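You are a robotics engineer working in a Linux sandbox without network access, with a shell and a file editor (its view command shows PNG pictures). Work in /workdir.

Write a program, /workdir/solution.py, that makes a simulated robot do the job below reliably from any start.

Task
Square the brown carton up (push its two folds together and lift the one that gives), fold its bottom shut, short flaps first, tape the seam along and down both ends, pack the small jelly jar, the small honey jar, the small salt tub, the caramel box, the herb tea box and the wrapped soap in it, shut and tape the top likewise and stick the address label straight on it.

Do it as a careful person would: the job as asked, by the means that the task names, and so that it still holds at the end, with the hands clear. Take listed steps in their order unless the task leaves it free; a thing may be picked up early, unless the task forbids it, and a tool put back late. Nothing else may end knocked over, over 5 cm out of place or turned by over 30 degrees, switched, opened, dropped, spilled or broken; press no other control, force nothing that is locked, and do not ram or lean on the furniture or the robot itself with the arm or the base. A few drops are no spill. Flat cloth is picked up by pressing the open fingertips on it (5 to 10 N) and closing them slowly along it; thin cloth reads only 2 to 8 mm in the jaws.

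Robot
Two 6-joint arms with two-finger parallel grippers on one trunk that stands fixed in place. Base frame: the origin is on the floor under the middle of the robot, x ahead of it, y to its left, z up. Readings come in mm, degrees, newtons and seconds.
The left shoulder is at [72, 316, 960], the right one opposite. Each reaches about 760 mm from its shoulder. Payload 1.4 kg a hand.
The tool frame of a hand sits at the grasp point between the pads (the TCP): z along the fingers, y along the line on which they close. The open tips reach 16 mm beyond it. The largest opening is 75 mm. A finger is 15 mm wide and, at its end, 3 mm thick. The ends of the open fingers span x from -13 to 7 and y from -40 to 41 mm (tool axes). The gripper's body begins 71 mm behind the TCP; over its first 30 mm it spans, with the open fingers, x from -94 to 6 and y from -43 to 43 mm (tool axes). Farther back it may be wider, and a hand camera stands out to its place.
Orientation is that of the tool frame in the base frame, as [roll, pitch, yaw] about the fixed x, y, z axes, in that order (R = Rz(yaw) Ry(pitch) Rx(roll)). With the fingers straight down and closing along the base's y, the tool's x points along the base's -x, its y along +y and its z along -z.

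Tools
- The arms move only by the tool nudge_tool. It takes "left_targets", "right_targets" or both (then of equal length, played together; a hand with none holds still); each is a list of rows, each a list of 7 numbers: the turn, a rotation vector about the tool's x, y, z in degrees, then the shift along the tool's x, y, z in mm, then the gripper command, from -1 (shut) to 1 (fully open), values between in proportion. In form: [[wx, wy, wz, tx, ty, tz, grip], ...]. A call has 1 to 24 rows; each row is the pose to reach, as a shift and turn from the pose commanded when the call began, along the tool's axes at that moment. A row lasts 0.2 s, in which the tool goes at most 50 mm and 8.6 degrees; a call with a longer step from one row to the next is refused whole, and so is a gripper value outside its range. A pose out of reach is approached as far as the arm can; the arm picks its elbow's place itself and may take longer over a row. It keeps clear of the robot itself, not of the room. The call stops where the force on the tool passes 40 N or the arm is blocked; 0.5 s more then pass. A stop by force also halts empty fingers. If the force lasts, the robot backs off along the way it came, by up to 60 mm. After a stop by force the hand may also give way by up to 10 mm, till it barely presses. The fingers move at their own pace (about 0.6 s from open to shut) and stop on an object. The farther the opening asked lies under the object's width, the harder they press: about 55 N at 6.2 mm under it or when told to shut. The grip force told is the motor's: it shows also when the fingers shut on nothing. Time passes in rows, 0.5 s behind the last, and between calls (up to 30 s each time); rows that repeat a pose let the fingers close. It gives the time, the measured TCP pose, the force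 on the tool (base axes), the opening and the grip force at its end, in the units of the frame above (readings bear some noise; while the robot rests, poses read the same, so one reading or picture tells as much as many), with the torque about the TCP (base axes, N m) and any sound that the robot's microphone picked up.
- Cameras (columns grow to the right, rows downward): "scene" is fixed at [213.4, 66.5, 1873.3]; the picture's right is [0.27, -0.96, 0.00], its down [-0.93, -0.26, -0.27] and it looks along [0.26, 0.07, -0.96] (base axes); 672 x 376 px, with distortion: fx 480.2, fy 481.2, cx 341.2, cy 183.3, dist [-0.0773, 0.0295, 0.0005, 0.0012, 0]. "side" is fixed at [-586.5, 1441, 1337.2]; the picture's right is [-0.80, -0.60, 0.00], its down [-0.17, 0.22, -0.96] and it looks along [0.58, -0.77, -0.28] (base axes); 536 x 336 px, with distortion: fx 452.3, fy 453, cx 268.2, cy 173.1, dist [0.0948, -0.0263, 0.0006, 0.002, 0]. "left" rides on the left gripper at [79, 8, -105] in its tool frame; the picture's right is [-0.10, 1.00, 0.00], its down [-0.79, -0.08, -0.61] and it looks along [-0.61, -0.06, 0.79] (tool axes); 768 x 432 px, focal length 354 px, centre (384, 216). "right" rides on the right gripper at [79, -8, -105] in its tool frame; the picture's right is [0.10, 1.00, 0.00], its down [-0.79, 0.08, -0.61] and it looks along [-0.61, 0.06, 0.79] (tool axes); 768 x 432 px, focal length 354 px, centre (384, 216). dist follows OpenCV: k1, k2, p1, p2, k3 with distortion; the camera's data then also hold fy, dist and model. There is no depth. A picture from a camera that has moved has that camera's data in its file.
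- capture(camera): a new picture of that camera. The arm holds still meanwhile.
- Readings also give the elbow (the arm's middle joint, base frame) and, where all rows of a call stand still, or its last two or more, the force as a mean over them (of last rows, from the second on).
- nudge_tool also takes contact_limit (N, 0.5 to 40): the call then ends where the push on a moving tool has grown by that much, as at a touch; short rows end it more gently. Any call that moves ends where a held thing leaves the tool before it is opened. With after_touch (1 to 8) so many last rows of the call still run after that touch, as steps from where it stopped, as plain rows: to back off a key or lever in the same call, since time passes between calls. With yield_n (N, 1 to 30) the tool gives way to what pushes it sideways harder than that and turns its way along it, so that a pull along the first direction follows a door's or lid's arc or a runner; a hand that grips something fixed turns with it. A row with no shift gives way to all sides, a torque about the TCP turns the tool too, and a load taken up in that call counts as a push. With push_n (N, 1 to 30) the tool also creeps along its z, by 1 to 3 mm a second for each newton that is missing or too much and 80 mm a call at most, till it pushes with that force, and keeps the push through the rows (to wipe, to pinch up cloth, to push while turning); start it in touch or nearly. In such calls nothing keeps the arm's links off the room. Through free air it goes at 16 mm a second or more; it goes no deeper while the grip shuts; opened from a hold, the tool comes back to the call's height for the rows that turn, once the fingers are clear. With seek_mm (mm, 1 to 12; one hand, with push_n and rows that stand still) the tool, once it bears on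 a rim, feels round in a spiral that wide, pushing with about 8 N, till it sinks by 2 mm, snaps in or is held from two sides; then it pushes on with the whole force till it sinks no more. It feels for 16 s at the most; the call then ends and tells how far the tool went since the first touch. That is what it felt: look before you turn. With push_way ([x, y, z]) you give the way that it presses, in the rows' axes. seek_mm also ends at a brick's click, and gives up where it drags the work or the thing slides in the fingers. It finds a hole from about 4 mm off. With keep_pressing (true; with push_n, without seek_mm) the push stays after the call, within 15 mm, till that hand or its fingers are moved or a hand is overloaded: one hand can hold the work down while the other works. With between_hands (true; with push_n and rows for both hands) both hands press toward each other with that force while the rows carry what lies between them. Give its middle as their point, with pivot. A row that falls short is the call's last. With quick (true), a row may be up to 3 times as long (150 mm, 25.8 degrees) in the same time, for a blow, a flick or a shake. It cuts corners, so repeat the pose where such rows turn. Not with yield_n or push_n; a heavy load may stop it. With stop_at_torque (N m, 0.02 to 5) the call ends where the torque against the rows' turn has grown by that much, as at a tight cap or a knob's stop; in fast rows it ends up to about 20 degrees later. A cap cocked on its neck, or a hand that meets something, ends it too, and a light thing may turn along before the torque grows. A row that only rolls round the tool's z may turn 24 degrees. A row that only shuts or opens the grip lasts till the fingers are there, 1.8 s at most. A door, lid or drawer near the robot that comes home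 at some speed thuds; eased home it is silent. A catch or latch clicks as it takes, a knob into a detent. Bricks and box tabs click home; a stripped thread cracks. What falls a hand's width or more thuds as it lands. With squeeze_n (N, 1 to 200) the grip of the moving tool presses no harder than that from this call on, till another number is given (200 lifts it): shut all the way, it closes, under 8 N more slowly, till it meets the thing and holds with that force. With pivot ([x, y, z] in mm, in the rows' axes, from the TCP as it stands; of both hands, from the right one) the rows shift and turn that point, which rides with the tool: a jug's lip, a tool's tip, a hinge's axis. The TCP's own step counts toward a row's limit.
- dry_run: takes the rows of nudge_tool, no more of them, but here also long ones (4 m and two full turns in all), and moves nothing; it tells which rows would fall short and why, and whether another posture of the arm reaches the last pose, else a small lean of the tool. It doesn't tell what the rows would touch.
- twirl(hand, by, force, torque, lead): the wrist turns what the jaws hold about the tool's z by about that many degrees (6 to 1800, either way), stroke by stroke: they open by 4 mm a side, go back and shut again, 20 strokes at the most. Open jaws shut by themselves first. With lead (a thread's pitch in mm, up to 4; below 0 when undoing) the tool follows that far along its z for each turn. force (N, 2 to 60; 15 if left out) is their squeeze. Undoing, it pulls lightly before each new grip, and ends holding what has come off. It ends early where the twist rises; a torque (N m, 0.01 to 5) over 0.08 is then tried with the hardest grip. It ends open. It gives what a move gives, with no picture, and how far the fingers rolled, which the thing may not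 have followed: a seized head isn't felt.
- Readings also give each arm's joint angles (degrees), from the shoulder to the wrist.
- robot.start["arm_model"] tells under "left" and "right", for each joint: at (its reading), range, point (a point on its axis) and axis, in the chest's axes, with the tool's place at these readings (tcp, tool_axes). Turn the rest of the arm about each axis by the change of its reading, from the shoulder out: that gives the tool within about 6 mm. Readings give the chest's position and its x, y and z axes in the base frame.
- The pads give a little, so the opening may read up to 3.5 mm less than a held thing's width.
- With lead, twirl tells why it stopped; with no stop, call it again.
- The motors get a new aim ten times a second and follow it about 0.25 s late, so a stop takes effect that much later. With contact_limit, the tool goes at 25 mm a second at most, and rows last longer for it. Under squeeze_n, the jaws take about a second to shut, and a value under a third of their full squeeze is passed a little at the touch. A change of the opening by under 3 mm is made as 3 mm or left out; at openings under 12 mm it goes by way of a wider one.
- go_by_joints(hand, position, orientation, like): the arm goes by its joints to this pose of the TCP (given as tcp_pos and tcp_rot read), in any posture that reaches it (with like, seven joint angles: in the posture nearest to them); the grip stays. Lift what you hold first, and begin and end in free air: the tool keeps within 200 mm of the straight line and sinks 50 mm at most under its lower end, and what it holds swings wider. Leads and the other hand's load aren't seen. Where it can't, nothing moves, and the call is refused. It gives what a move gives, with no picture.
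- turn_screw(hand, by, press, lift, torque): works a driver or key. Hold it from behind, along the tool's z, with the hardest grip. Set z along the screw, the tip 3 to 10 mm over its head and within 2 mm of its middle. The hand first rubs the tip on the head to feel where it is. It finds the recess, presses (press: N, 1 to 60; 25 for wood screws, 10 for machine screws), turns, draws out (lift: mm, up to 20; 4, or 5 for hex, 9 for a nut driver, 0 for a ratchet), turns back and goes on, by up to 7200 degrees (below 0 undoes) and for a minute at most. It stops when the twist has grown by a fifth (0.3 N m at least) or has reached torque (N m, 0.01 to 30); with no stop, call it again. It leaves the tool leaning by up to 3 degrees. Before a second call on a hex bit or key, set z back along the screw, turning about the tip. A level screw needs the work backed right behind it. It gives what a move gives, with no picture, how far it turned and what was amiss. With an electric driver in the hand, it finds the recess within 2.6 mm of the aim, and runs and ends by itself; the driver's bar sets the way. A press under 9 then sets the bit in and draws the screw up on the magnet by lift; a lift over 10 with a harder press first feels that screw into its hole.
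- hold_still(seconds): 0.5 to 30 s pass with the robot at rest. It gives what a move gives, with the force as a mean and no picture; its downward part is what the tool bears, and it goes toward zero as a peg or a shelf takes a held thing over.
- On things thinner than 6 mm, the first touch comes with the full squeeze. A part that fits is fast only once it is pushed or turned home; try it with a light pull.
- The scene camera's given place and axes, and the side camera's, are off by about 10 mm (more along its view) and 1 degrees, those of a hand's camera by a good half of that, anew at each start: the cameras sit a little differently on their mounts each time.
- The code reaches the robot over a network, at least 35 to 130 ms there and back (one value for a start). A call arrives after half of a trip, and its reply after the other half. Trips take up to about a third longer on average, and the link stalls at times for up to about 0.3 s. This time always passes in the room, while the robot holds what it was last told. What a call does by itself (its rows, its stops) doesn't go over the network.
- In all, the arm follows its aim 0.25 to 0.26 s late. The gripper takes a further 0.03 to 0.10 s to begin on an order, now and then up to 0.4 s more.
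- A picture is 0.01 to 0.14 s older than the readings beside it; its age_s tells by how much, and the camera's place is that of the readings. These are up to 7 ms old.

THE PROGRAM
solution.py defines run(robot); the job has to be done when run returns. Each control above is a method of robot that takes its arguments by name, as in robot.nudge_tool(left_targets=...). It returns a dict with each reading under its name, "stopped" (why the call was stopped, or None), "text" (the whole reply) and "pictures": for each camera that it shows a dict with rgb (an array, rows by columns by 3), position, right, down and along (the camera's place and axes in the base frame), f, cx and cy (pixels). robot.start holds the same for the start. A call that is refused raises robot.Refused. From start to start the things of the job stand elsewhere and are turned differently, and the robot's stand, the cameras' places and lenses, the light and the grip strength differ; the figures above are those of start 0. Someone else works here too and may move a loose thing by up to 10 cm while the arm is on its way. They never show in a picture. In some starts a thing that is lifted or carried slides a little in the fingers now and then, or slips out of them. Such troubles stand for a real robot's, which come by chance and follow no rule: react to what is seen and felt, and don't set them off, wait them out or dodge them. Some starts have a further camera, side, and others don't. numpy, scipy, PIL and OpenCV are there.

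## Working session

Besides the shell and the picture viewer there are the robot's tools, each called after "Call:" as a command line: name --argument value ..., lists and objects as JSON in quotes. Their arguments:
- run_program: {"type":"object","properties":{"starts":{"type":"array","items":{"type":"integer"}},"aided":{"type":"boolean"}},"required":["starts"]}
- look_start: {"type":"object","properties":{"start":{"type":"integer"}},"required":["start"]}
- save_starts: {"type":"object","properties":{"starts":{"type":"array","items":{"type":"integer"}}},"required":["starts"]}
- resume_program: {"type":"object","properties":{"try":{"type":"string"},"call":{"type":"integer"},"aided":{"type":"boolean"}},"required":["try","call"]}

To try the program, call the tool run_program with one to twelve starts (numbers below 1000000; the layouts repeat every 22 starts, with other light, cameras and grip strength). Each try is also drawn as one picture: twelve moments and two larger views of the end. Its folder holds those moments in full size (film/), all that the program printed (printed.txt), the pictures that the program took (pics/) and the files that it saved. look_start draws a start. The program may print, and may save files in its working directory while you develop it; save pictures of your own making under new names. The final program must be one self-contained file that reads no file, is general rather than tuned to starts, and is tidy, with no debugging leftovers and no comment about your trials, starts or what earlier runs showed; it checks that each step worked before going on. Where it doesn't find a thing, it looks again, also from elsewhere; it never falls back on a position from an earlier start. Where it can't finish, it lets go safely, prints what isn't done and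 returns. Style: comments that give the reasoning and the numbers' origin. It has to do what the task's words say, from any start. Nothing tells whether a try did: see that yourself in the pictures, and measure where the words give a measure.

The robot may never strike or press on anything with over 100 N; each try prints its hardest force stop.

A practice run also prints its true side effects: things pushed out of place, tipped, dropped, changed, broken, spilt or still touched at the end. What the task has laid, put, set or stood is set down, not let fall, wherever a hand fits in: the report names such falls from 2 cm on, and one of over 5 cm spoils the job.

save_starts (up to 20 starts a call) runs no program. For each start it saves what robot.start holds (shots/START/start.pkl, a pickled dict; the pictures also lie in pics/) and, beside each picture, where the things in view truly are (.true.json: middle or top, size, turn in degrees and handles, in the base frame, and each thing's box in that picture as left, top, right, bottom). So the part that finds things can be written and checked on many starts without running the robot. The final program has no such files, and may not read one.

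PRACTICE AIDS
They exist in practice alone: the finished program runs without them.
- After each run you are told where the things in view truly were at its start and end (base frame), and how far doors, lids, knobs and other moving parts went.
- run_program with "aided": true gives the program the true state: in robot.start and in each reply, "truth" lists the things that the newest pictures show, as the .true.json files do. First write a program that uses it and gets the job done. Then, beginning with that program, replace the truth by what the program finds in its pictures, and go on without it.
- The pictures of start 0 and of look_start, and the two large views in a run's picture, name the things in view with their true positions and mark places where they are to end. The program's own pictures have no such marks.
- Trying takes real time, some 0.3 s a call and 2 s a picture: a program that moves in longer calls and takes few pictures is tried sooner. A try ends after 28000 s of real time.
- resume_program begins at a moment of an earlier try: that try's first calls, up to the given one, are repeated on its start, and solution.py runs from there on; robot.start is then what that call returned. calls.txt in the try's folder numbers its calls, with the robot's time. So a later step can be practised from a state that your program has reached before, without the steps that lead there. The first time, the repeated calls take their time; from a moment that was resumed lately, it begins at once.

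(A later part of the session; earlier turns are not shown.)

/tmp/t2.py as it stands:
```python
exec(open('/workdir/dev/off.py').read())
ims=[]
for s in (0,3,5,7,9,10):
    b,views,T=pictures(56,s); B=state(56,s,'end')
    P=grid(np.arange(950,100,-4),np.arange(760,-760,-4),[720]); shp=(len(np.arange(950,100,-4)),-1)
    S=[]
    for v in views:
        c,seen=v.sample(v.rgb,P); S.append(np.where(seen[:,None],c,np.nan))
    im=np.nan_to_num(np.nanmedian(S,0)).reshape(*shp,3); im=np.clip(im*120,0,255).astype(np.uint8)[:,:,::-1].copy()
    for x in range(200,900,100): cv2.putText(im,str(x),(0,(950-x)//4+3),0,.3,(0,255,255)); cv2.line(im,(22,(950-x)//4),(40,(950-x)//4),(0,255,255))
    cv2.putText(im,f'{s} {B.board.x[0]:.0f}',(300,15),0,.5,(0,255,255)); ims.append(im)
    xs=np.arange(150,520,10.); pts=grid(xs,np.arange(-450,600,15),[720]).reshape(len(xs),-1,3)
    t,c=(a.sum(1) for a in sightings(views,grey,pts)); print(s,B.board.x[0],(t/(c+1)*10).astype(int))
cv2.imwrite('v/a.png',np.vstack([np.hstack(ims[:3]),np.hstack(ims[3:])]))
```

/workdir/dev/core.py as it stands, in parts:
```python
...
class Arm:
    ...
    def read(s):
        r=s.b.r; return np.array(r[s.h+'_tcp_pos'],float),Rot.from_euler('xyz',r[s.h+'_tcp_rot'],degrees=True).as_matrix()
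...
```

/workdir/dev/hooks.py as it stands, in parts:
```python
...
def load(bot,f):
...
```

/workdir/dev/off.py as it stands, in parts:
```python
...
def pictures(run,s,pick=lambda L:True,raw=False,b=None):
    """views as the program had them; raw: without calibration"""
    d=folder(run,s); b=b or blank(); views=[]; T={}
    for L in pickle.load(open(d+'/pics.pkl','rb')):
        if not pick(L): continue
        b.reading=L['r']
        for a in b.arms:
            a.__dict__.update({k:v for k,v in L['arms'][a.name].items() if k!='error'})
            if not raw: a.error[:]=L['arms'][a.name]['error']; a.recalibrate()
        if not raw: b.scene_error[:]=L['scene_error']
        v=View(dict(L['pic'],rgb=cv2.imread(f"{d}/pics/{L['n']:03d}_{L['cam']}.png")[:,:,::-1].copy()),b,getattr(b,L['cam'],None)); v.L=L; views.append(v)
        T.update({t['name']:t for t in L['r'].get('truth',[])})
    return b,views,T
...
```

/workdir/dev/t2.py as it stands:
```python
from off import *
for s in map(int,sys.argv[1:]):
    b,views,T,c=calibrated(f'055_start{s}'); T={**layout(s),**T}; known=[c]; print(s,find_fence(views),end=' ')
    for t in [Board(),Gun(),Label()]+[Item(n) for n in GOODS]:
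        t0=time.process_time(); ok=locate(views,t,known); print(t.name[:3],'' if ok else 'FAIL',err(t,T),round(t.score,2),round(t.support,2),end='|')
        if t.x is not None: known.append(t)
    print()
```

```bash
cd /workdir; sed -n '/^fence/,$p' runs/058_start1/log.txt | cut -c1-175 | sed 's/  */ /g' | head -75; for s in 7 14; do sed -n '/^fence/,$p' runs/058_start$s/log.txt | grep -v "^#" | cut -c1-150; done
```

```text
fence -640.0 edge 240.0 [ 2.6 -5.1 -2.8 -0.6 -0.8 -0.8]
CKPT room call 32 t 34
places [465. -65. -98.] {'on flaps': array([440., -30., -33.]), 'upright': array([510., -20., -33.])}
#33 t59 go<take | r [376 -49 828] e[-1 1 3] f[ 0.5 0.1 -1.6] g75
 saw caramel box [384. -46. -16.] moved 9 sup 0.56/39 sc 0.06 cpu 0.3 err [ 7.2 6.4 -89.4] 
#37 t61 take<set_aside | r [383 -44 756] e[-1 1 1] f[ 0.2 -0.2 -2.6] g75
#38 t64 take<set_aside | r [381 -46 753] e[-3 0 -2] f[ 0.1 -0.2 -1.3] g39
#39 t66 take<set_aside | r [382 -44 833] e[-2 1 -2] f[0.2 0.2 2.6] g75
#40 t69 go<take | r [383 -46 822] e[-1 -1 -3] f[ 0.6 -0. 1.4] g75
 saw caramel box [380. -51. 74.] moved 7 sup 0.88/46 sc 0.05 cpu 0.2 err [ 0.7 1.8 -0.5] 
#42 t71 take<set_aside | r [379 -50 756] e[-1 1 1] f[-0.1 -0.1 -1.7] g75
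#43 t73 take<set_aside | r [379 -51 753] e[-1 1 -2] f[-0. -0.2 -0.9] g51
#44 t75 take<set_aside | r [379 -51 831] e[-1 0 -4] f[ 0.6 -0.7 4. ] g51
#45 t78 go<put | r [ 309 -406 824] e[-1 -1 -1] f[ 0.3 -0.2 0.6] g51
#46 t79 put<set_aside | r [ 309 -407 755] e[-1 -2 0] f[-0.3 -0.1 -3.6] g51 CLEAR-4
 ! 47 heard: thud
#47 t80 put<set_aside | r [ 308 -407 754] e[-2 -2 -1] f[-0.2 -0.1 -3.1] g64
#48 t81 put<set_aside | r [ 309 -407 825] e[-1 -2 0] f[ 0.4 -0.1 3.2] g64
#49 t84 go<take | l [438 239 828] e[ 2 -2 1] f[ 0.2 -0.1 -1.3] g75
 saw jelly jar [436. 242. 0.] moved 1 sup 0.91/71 sc 0.07 cpu 0.1 err [-2.5 -0.3 0. ] 
#51 t86 take<set_aside | l [436 241 769] e[ 0 -1 12] f[ 1. 0.5 -8.1] g75
#52 t88 take<set_aside | l [436 241 837] e[ 0 -1 0] f[-0.1 -0.6 2.3] g75
#53 t89 go<take | l [437 241 830] e[ 1 -1 3] f[-0. 0.1 -2.4] g75
 saw jelly jar [391. 193. -1.] moved 66 sup 0.89/47 sc 0.10 cpu 0.3 err [-2.1 -0.7 0. ] 
#57 t90 go<take | l [390 193 824] e[-1 0 -3] f[-0.1 -0.6 2. ] g75
 saw jelly jar [391. 194. 0.] moved 1 sup 0.94/73 sc 0.07 cpu 0.1 err [-1.7 -0.1 0. ] 
#59 t92 take<set_aside | l [390 193 757] e[-1 -1 0] f[-0. 0.2 -2.9] g75
#60 t94 take<set_aside | l [390 192 756] e[-1 -2 -1] f[-0.1 0.2 -2.1] g52
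#61 t95 take<set_aside | l [388 194 834] e[-3 0 -3] f[-0.2 -0.6 4.6] g52
#62 t97 go<put | l [429 285 828] e[-1 0 1] f[ 0. 0.4 -0.9] g52
#63 t98 put<set_aside | l [428 285 757] e[-2 0 0] f[ 0.1 0.7 -2.8] g52 CLEAR-2
#64 t100 put<set_aside | l [429 285 757] e[-1 1 0] f[ 0. 0.5 -2.4] g64
#65 t101 put<set_aside | l [428 286 827] e[-1 1 0] f[ 0.1 -0.2 2.3] g64
CKPT drag call 65 t 101
#66 t103 go<watch | l [306 233 986] e[ 0 0 -1] f[-0.7 -0.4 0.5] g74
#67 t105 go<watch | r [ 305 -232 988] e[-1 1 1] f[-0.6 0. 2.1] g75
 saw flat carton [ 526. -111. -99.] moved 1 sup 0.88/279 sc 0.70 cpu 0.3 err [0.3 3. 0.6] 
#71 t109 go<drag | l [516 -24 785] e[ 0 -1 3] f[ 0.3 -0.4 -1.6] g0
#72 t112 go<drag | r [ 485 -193 784] e[-2 -2 1] f[-0.6 0.1 -0.8] g39
 saw flat carton [ 527. -112. -99.] moved 1 sup 0.85/369 sc 0.61 cpu 0.4 err [1.1 2.1 0.7] 
#76 t114 drag<stages | l [514 -24 740] e[-1 -1 3] f[ 0.8 -1. -3. ] g0 | r [ 485 -192 738] e[-3 -2 0] f[-0.4 0.4 -1.9] g0
#77 t119 drag<stages | l [458 16 735] e[ 5 -6 3] f[-1.1 1.6 -2.2] g0 | r [ 430 -151 733] e[ 1 -5 0] f[-0.5 1.1 -6.4] g0
#78 t120 drag<stages | l [451 24 800] e[-1 2 -2] f[-0.6 1. 2.7] g0 | r [ 427 -147 799] e[-2 -1 -4] f[ 0.4 -0. 3.4] g0
#79 t123 go<watch | l [305 233 988] e[-2 0 1] f[ 0. -0.4 -0.2] g75
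#80 t125 go<watch | r [ 306 -232 987] e[0 1 0] f[-0.7 -0.2 1.2] g75
 saw flat carton [ 475. -78. -100.] moved 62 sup 0.91/324 sc 0.68 cpu 0.3 err [0.3 2.6 0. ] 
CKPT open call 83 t 125
#84 t129 go<open_tube | l [514 126 774] e[3 0 4] f[-0.4 0.1 0.4] g0
#85 t132 go<open_tube | r [ 442 -283 769] e[ 2 -1 -1] f[ 0.2 -0.2 -0.6] g33
 saw flat carton [ 474. -79. -100.] moved 2 sup 0.94/309 sc 0.65 cpu 0.3 err [-1.1 1.9 0.1] 
#89 t134 open_tube<stages | l [507 117 727] e[-1 -1 2] f[ 0.1 -1.1 -1.1] g0 | r [ 439 -276 722] e[-1 0 0] f[ 0.1 0.1 -3.1] g0
#90 t136 open_tube<stages | l [502 104 724] e[-4 -2 -1] f[-0.3 -3.3 -2.5] g0 | r [ 439 -262 721] e[-3 2 -1] f[ 0.7 2.5 -2.1] g0
#91 t137 open_tube<stages | l [502 105 723] e[-4 -1 -2] f[ -1.9 -12.4 -3.1] g0 | r [ 438 -264 721] e[-3 0 -1] f[ 2.5 12.5 -2.1] g0
#92 t138 open_tube<stages | r [ 438 -263 742] e[-3 1 -3] f[ 2.2 12. 3.6] g0
#93 t139 open_tube<stages | l [502 106 722] e[-4 -1 -3] f[ -2.9 -17.4 -2.9] g0 | r [ 439 -264 745] e[-3 0 0] f[ 3.2 17.3 2.4] g0
 TRUE c [489, -5, 729] yaw -100.0 tilt 4; cin [446, 8, 806] yaw -100.0 tilt None; lb=0 rb=-0 lt=0 rt=-0 bw=178 lw=2 rw=2
#95 t140 open_tube<stages | l [502 106 722] e[-4 0 -3] f[ -3.8 -21.3 -2.7] g0 | r [ 439 -263 746] e[-2 1 1] f[ 4.2 21.2 1.3] g0
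 TRUE c [489, -5, 722] yaw -100.0 tilt 0; cin [445, 3, 798] yaw -100.0 tilt None; lb=-0 rb=-0 lt=-0 rt=-0 bw=168 lw=12 rw=12
#97 t142 open_tube<stages | l [502 106 721] e[-4 0 -4] f[ -4.4 -24.1 -2.4] g0 | r [ 439 -264 749] e[-2 0 4] f[ 4.9 24.3 0.3] g0
 TRUE c [489, -5, 722] yaw -100.0 tilt 0; cin [445, 3, 798] yaw -100.0 tilt None; lb=-0 rb=-0 lt=-0 rt=-0 bw=167 lw=13 rw=13
#99 t143 open_tube<stages | l [502 107 721] e[-4 0 -4] f[ -5.3 -26.9 -2.2] g0 | r [ 440 -264 751] e[-2 0 6] f[ 5.6 27.5 -1.1] g0
 TRUE c [490, -5, 722] yaw -100.0 tilt 0; cin [446, 3, 798] yaw -100.0 tilt None; lb=-0 rb=-0 lt=-0 rt=-0 bw=166 lw=14 rw=14
 ! 101 stopped in row 2 (right hand): the arm was blocked (hand on something outside); the commanded pose is now the measured one 
#101 t144 open_tube<stages | l [500 99 724] e[0 0 0] f[0. 0. 0.] g0 | r [ 439 -256 756] e[0 0 0] f[0. 0. 0.] g0
 TRUE c [487, -10, 722] yaw -100.0 tilt 0; cin [443, -3, 799] yaw -100.0 tilt None; lb=0 rb=-0 lt=0 rt=-0 bw=178 lw=2 rw=2
#103 t146 push<open_tube | l [464 25 751] e[-33 -71 25] f[-0.4 0.6 -2.1] g0 | r [ 472 -165 767] e[28 90 18] f[-0.7 -1.2 -3.8] g0
#104 t147 push<open_tube | l [466 28 748] e[-32 -68 22] f[-0.8 2.7 -2.5] g0 | r [ 468 -170 783] e[23 79 12] f[-0.5 -1.4 -6.1] g0
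#105 t148 push<open_tube | l [472 37 745] e[-26 -60 19] f[-0.7 2.7 -2.8] g0 | r [ 465 -171 800] e[18 67 6] f[-0.7 -2. -3.7] g0
#106 t150 push<open_tube | l [478 53 737] e[-21 -44 12] f[-0.3 2.1 -2.8] g0 | r [ 466 -167 824] e[16 51 4] f[-0.7 -2.5 -2.3] g0
#107 t151 push<open_tube | l [482 63 733] e[-16 -35 8] f[-0.2 2.4 -2.3] g0 | r [ 468 -150 847] e[13 39 3] f[-0.8 -2.3 -0.1] g0
#108 t153 push<open_tube | l [488 72 732] e[-11 -26 7] f[-0.3 2. -3.1] g0 | r [ 472 -124 866] e[11 29 8] f[-0.2 -2. -2.6] g0
#109 t154 push<open_tube | l [489 76 730] e[-10 -22 5] f[ 0.1 2.2 -2.7] g0 | r [476 -92 872] e[ 9 23 9] f[-0.1 -1.9 -1.1] g0
#110 t156 push<open_tube | l [492 81 730] e[ -7 -17 5] f[-0.2 2. -1.6] g0 | r [481 -73 872] e[ 9 17 11] f[-0.5 -1.7 -0.1] g0
 TRUE c [485, -18, 722] yaw -99.0 tilt 0; cin [441, -11, 798] yaw -99.0 tilt None; bb=0 fb=0 lb=0 ft=0 lt=0 bw=178 lw=2
#112 t160 open_tube<stages | r [ 446 -252 859] e[ 3 3 -1] f[-3.3 -1.5 8.5] g0
fence -540.0 edge 170.0 [ -4.8   7.4 -20.1  -0.3   1.    1. ]
CKPT room call 32 t 32
places [465. -65. -98.] {'on flaps': array([450., -20., -29.]), 'upright': array([520., -20., -29.])}
FAILED room the caramel box is not to be seen
fence -500.0 edge 180.0 [ 0.6  1.6 -7.   0.5 -0.6  0.5]
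CKPT room call 32 t 35
places [ 420.  -35. -114.] {'on flaps': array([420., -10., -33.]), 'upright': array([500.,  60., -33.])}
    saw herb tea box [ 341. -106.   54.] moved 4 sup 0.49/49 sc 0.37 cpu 0.3 err [-4.3  3.3  8.7] 
    saw caramel box [318.  17.  67.] moved 1 sup 0.64/52 sc 0.11 cpu 0.1 err [-0.4  0.  -1.2] 
FAILED room the jelly jar is not to be seen
```

```bash
cd /workdir; export OMP_NUM_THREADS=1 OPENBLAS_NUM_THREADS=1
sed -i 's/for s in (0,3,5,7,9,10):/for s in (1,7,14):/; s/pictures(56,s); B=state(56,s,.end.)/pictures(58,s,lambda L:L["stage"]=="survey"); B=state(58,s,"room")/; s/np.vstack(\[np.hstack(ims\[:3\]),np.hstack(ims\[3:\])\])/np.vstack([np.hstack(ims),np.hstack(ex)])/' /tmp/t2.py
sed -i '$i ex=[]\nfor s,n,nm in((1,34,"car"),(7,34,"car"),(14,54,"jel")):\n    b,vs,T=pictures(58,s,lambda L:L["n"]==n); B=state(58,s,"room"); ex.append(cv2.resize(draw(vs[0],[t for t in B.items if t.name[:3]==nm],B.things),(380,214),interpolation=cv2.INTER_AREA))' /tmp/t2.py
python3 /tmp/t2.py 2>&1 | grep -v -i "warn\|nanmed"; tail -4 runs/058_start14/calls.txt
```

```text
Traceback (most recent call last):
  File "/tmp/t2.py", line 4, in <module>
    b,views,T=pictures(58,s,lambda L:L["stage"]=="survey"); B=state(58,s,"room")
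              ~~~~~~~~^^^^^^^^^^^^^^^^^^^^^^^^^^^^^^^^^^^^
  File "<string>", line 21, in pictures
TypeError: 'NoneType' object is not subscriptable
53 89.7 s nudge_tool
54 89.8 s capture
55 90.0 s capture
56 90.2 s capture
```

View /workdir/v/a.png

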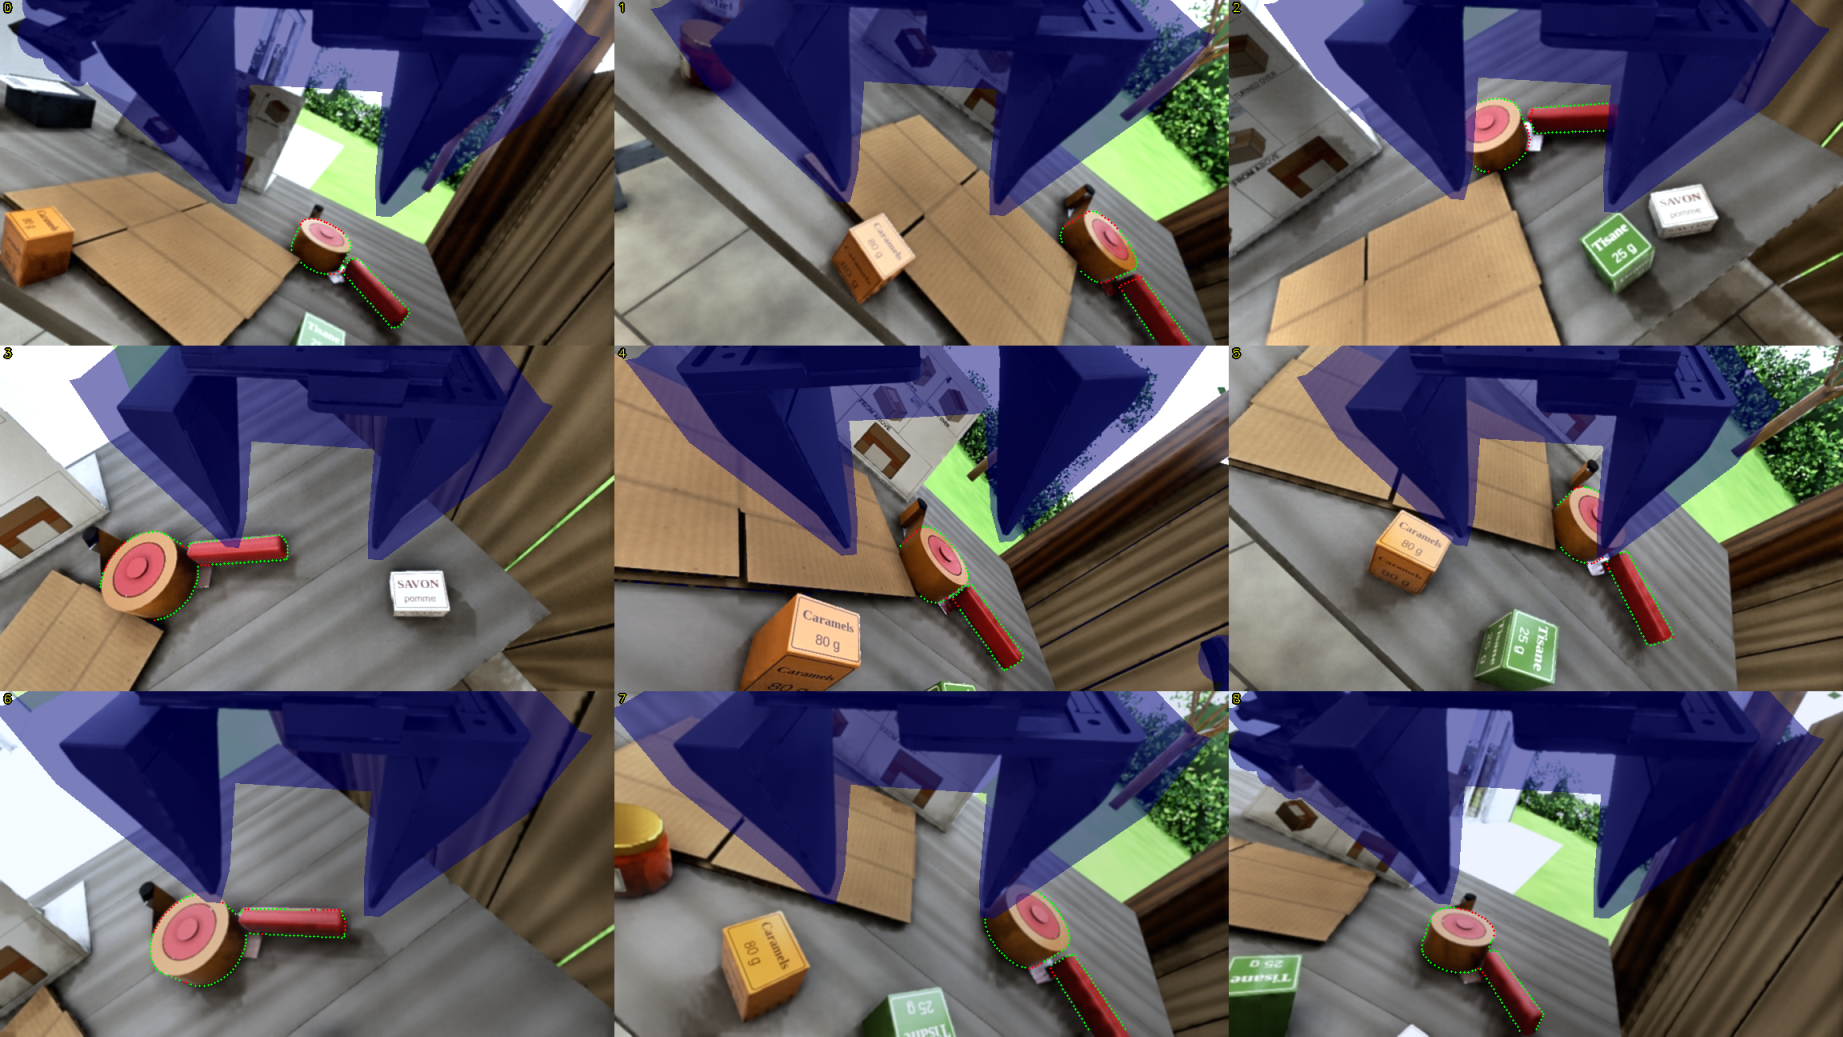

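```bash
cd /workdir; ls runs/058_start7/pics | head -8 | tr '\n' ' '; head -5 runs/058_start7/calls.txt;  ls runs/058_start7/pics | tail -6 | tr '\n' ' '; tail -3 runs/058_start7/calls.txt
```

```text
000_left.json 000_left.png 000_right.json 000_right.png 000_scene.json 000_scene.png 000_side.json 000_side.png 1 1.8 s nudge_tool
2 1.8 s capture
3 1.9 s capture
4 1.9 s capture
5 3.8 s nudge_tool
039_right.json 039_right.png 040_scene.json 040_scene.png 041_left.json 041_left.png 34 57.2 s capture
35 57.4 s capture
36 57.4 s capture
```

```bash
cd /workdir; export OMP_NUM_THREADS=1 OPENBLAS_NUM_THREADS=1; ls runs/058_start7/pics/*.png | xargs -n1 basename | tr '\n' ' '
python3 - <<'E'
s=open('dev/off.py').read()
s=s.replace("""    for L in pickle.load(open(d+'/pics.pkl','rb')):
        if not pick(L): continue""","""    Ls=pickle.load(open(d+'/pics.pkl','rb')); files=sorted(glob.glob(d+'/pics/*.png'))[-len(Ls):]
    for L,file in zip(Ls,files):
        assert L['cam'] in file
        if not pick(L): continue""").replace("""cv2.imread(f"{d}/pics/{L['n']:03d}_{L['cam']}.png")""","cv2.imread(file)")
open('dev/off.py','w').write(s)
E
rm v/a.png; python3 /tmp/t2.py 2>&1 | grep -v -i "warn\|nanmed"
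```

```text
000_left.png 000_right.png 000_scene.png 000_side.png 002_left.png 003_right.png 004_scene.png 006_left.png 007_right.png 009_left.png 010_right.png 013_left.png 014_right.png 016_left.png 017_right.png 020_right.png 022_left.png 023_right.png 026_left.png 028_left.png 029_right.png 032_left.png 033_right.png 035_left.png 036_right.png 039_right.png 040_scene.png 041_left.png 1 800.0 [3 3 3 3 3 3 3 4 4 4 4 5 5 5 5 5 6 6 7 5 6 7 7 7 6 5 5 5 4 4 4 3 3 4 4 4 4]
7 870.0 [2 2 2 3 3 5 6 6 6 6 6 6 6 6 7 7 7 7 7 7 7 7 7 7 6 6 6 6 5 5 4 4 3 3 3 2 2]
14 680.0 [3 4 5 5 5 5 6 6 6 9 9 9 9 8 7 5 5 4 4 5 5 5 5 6 6 6 5 5 5 4 4 4 3 3 3 3 3]
```

```bash
cd /workdir; ls; wc -l src/*.py dev/*.py
```

```text
build.py
chk.py
dev
mont.py
pics
runs
shots
solution.py
src
start0
v
   210 src/a_geom.py
   277 src/b_arm.py
   304 src/c_see.py
   330 src/d_things.py
    80 src/e_survey.py
    89 src/f_carry.py
   198 src/g_open.py
    20 src/i_tape.py
    36 dev/cal1.py
    25 dev/cal2.py
    21 dev/cam.py
   152 dev/core.py
    43 dev/design.py
    45 dev/ex.py
    47 dev/fl2.py
    48 dev/fl3.py
    47 dev/fl4.py
    98 dev/flaps.py
    58 dev/fold.py
    96 dev/hooks.py
    15 dev/id1.py
    18 dev/id2.py
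     8 dev/id3.py
   140 dev/job.py
    49 dev/kin.py
    28 dev/lay.py
   106 dev/lib.py
     5 dev/m.py
    71 dev/off.py
    90 dev/opt.py
    46 dev/path.py
    49 dev/pnp1.py
    23 dev/s1.py
    13 dev/s2.py
    19 dev/sil.py
    15 dev/sv.py
    15 dev/t1.py
     7 dev/t2.py
    15 dev/t3.py
    23 dev/t4.py
    20 dev/tips.py
    40 dev/tp.py
    19 dev/vw.py
  3058 total
```

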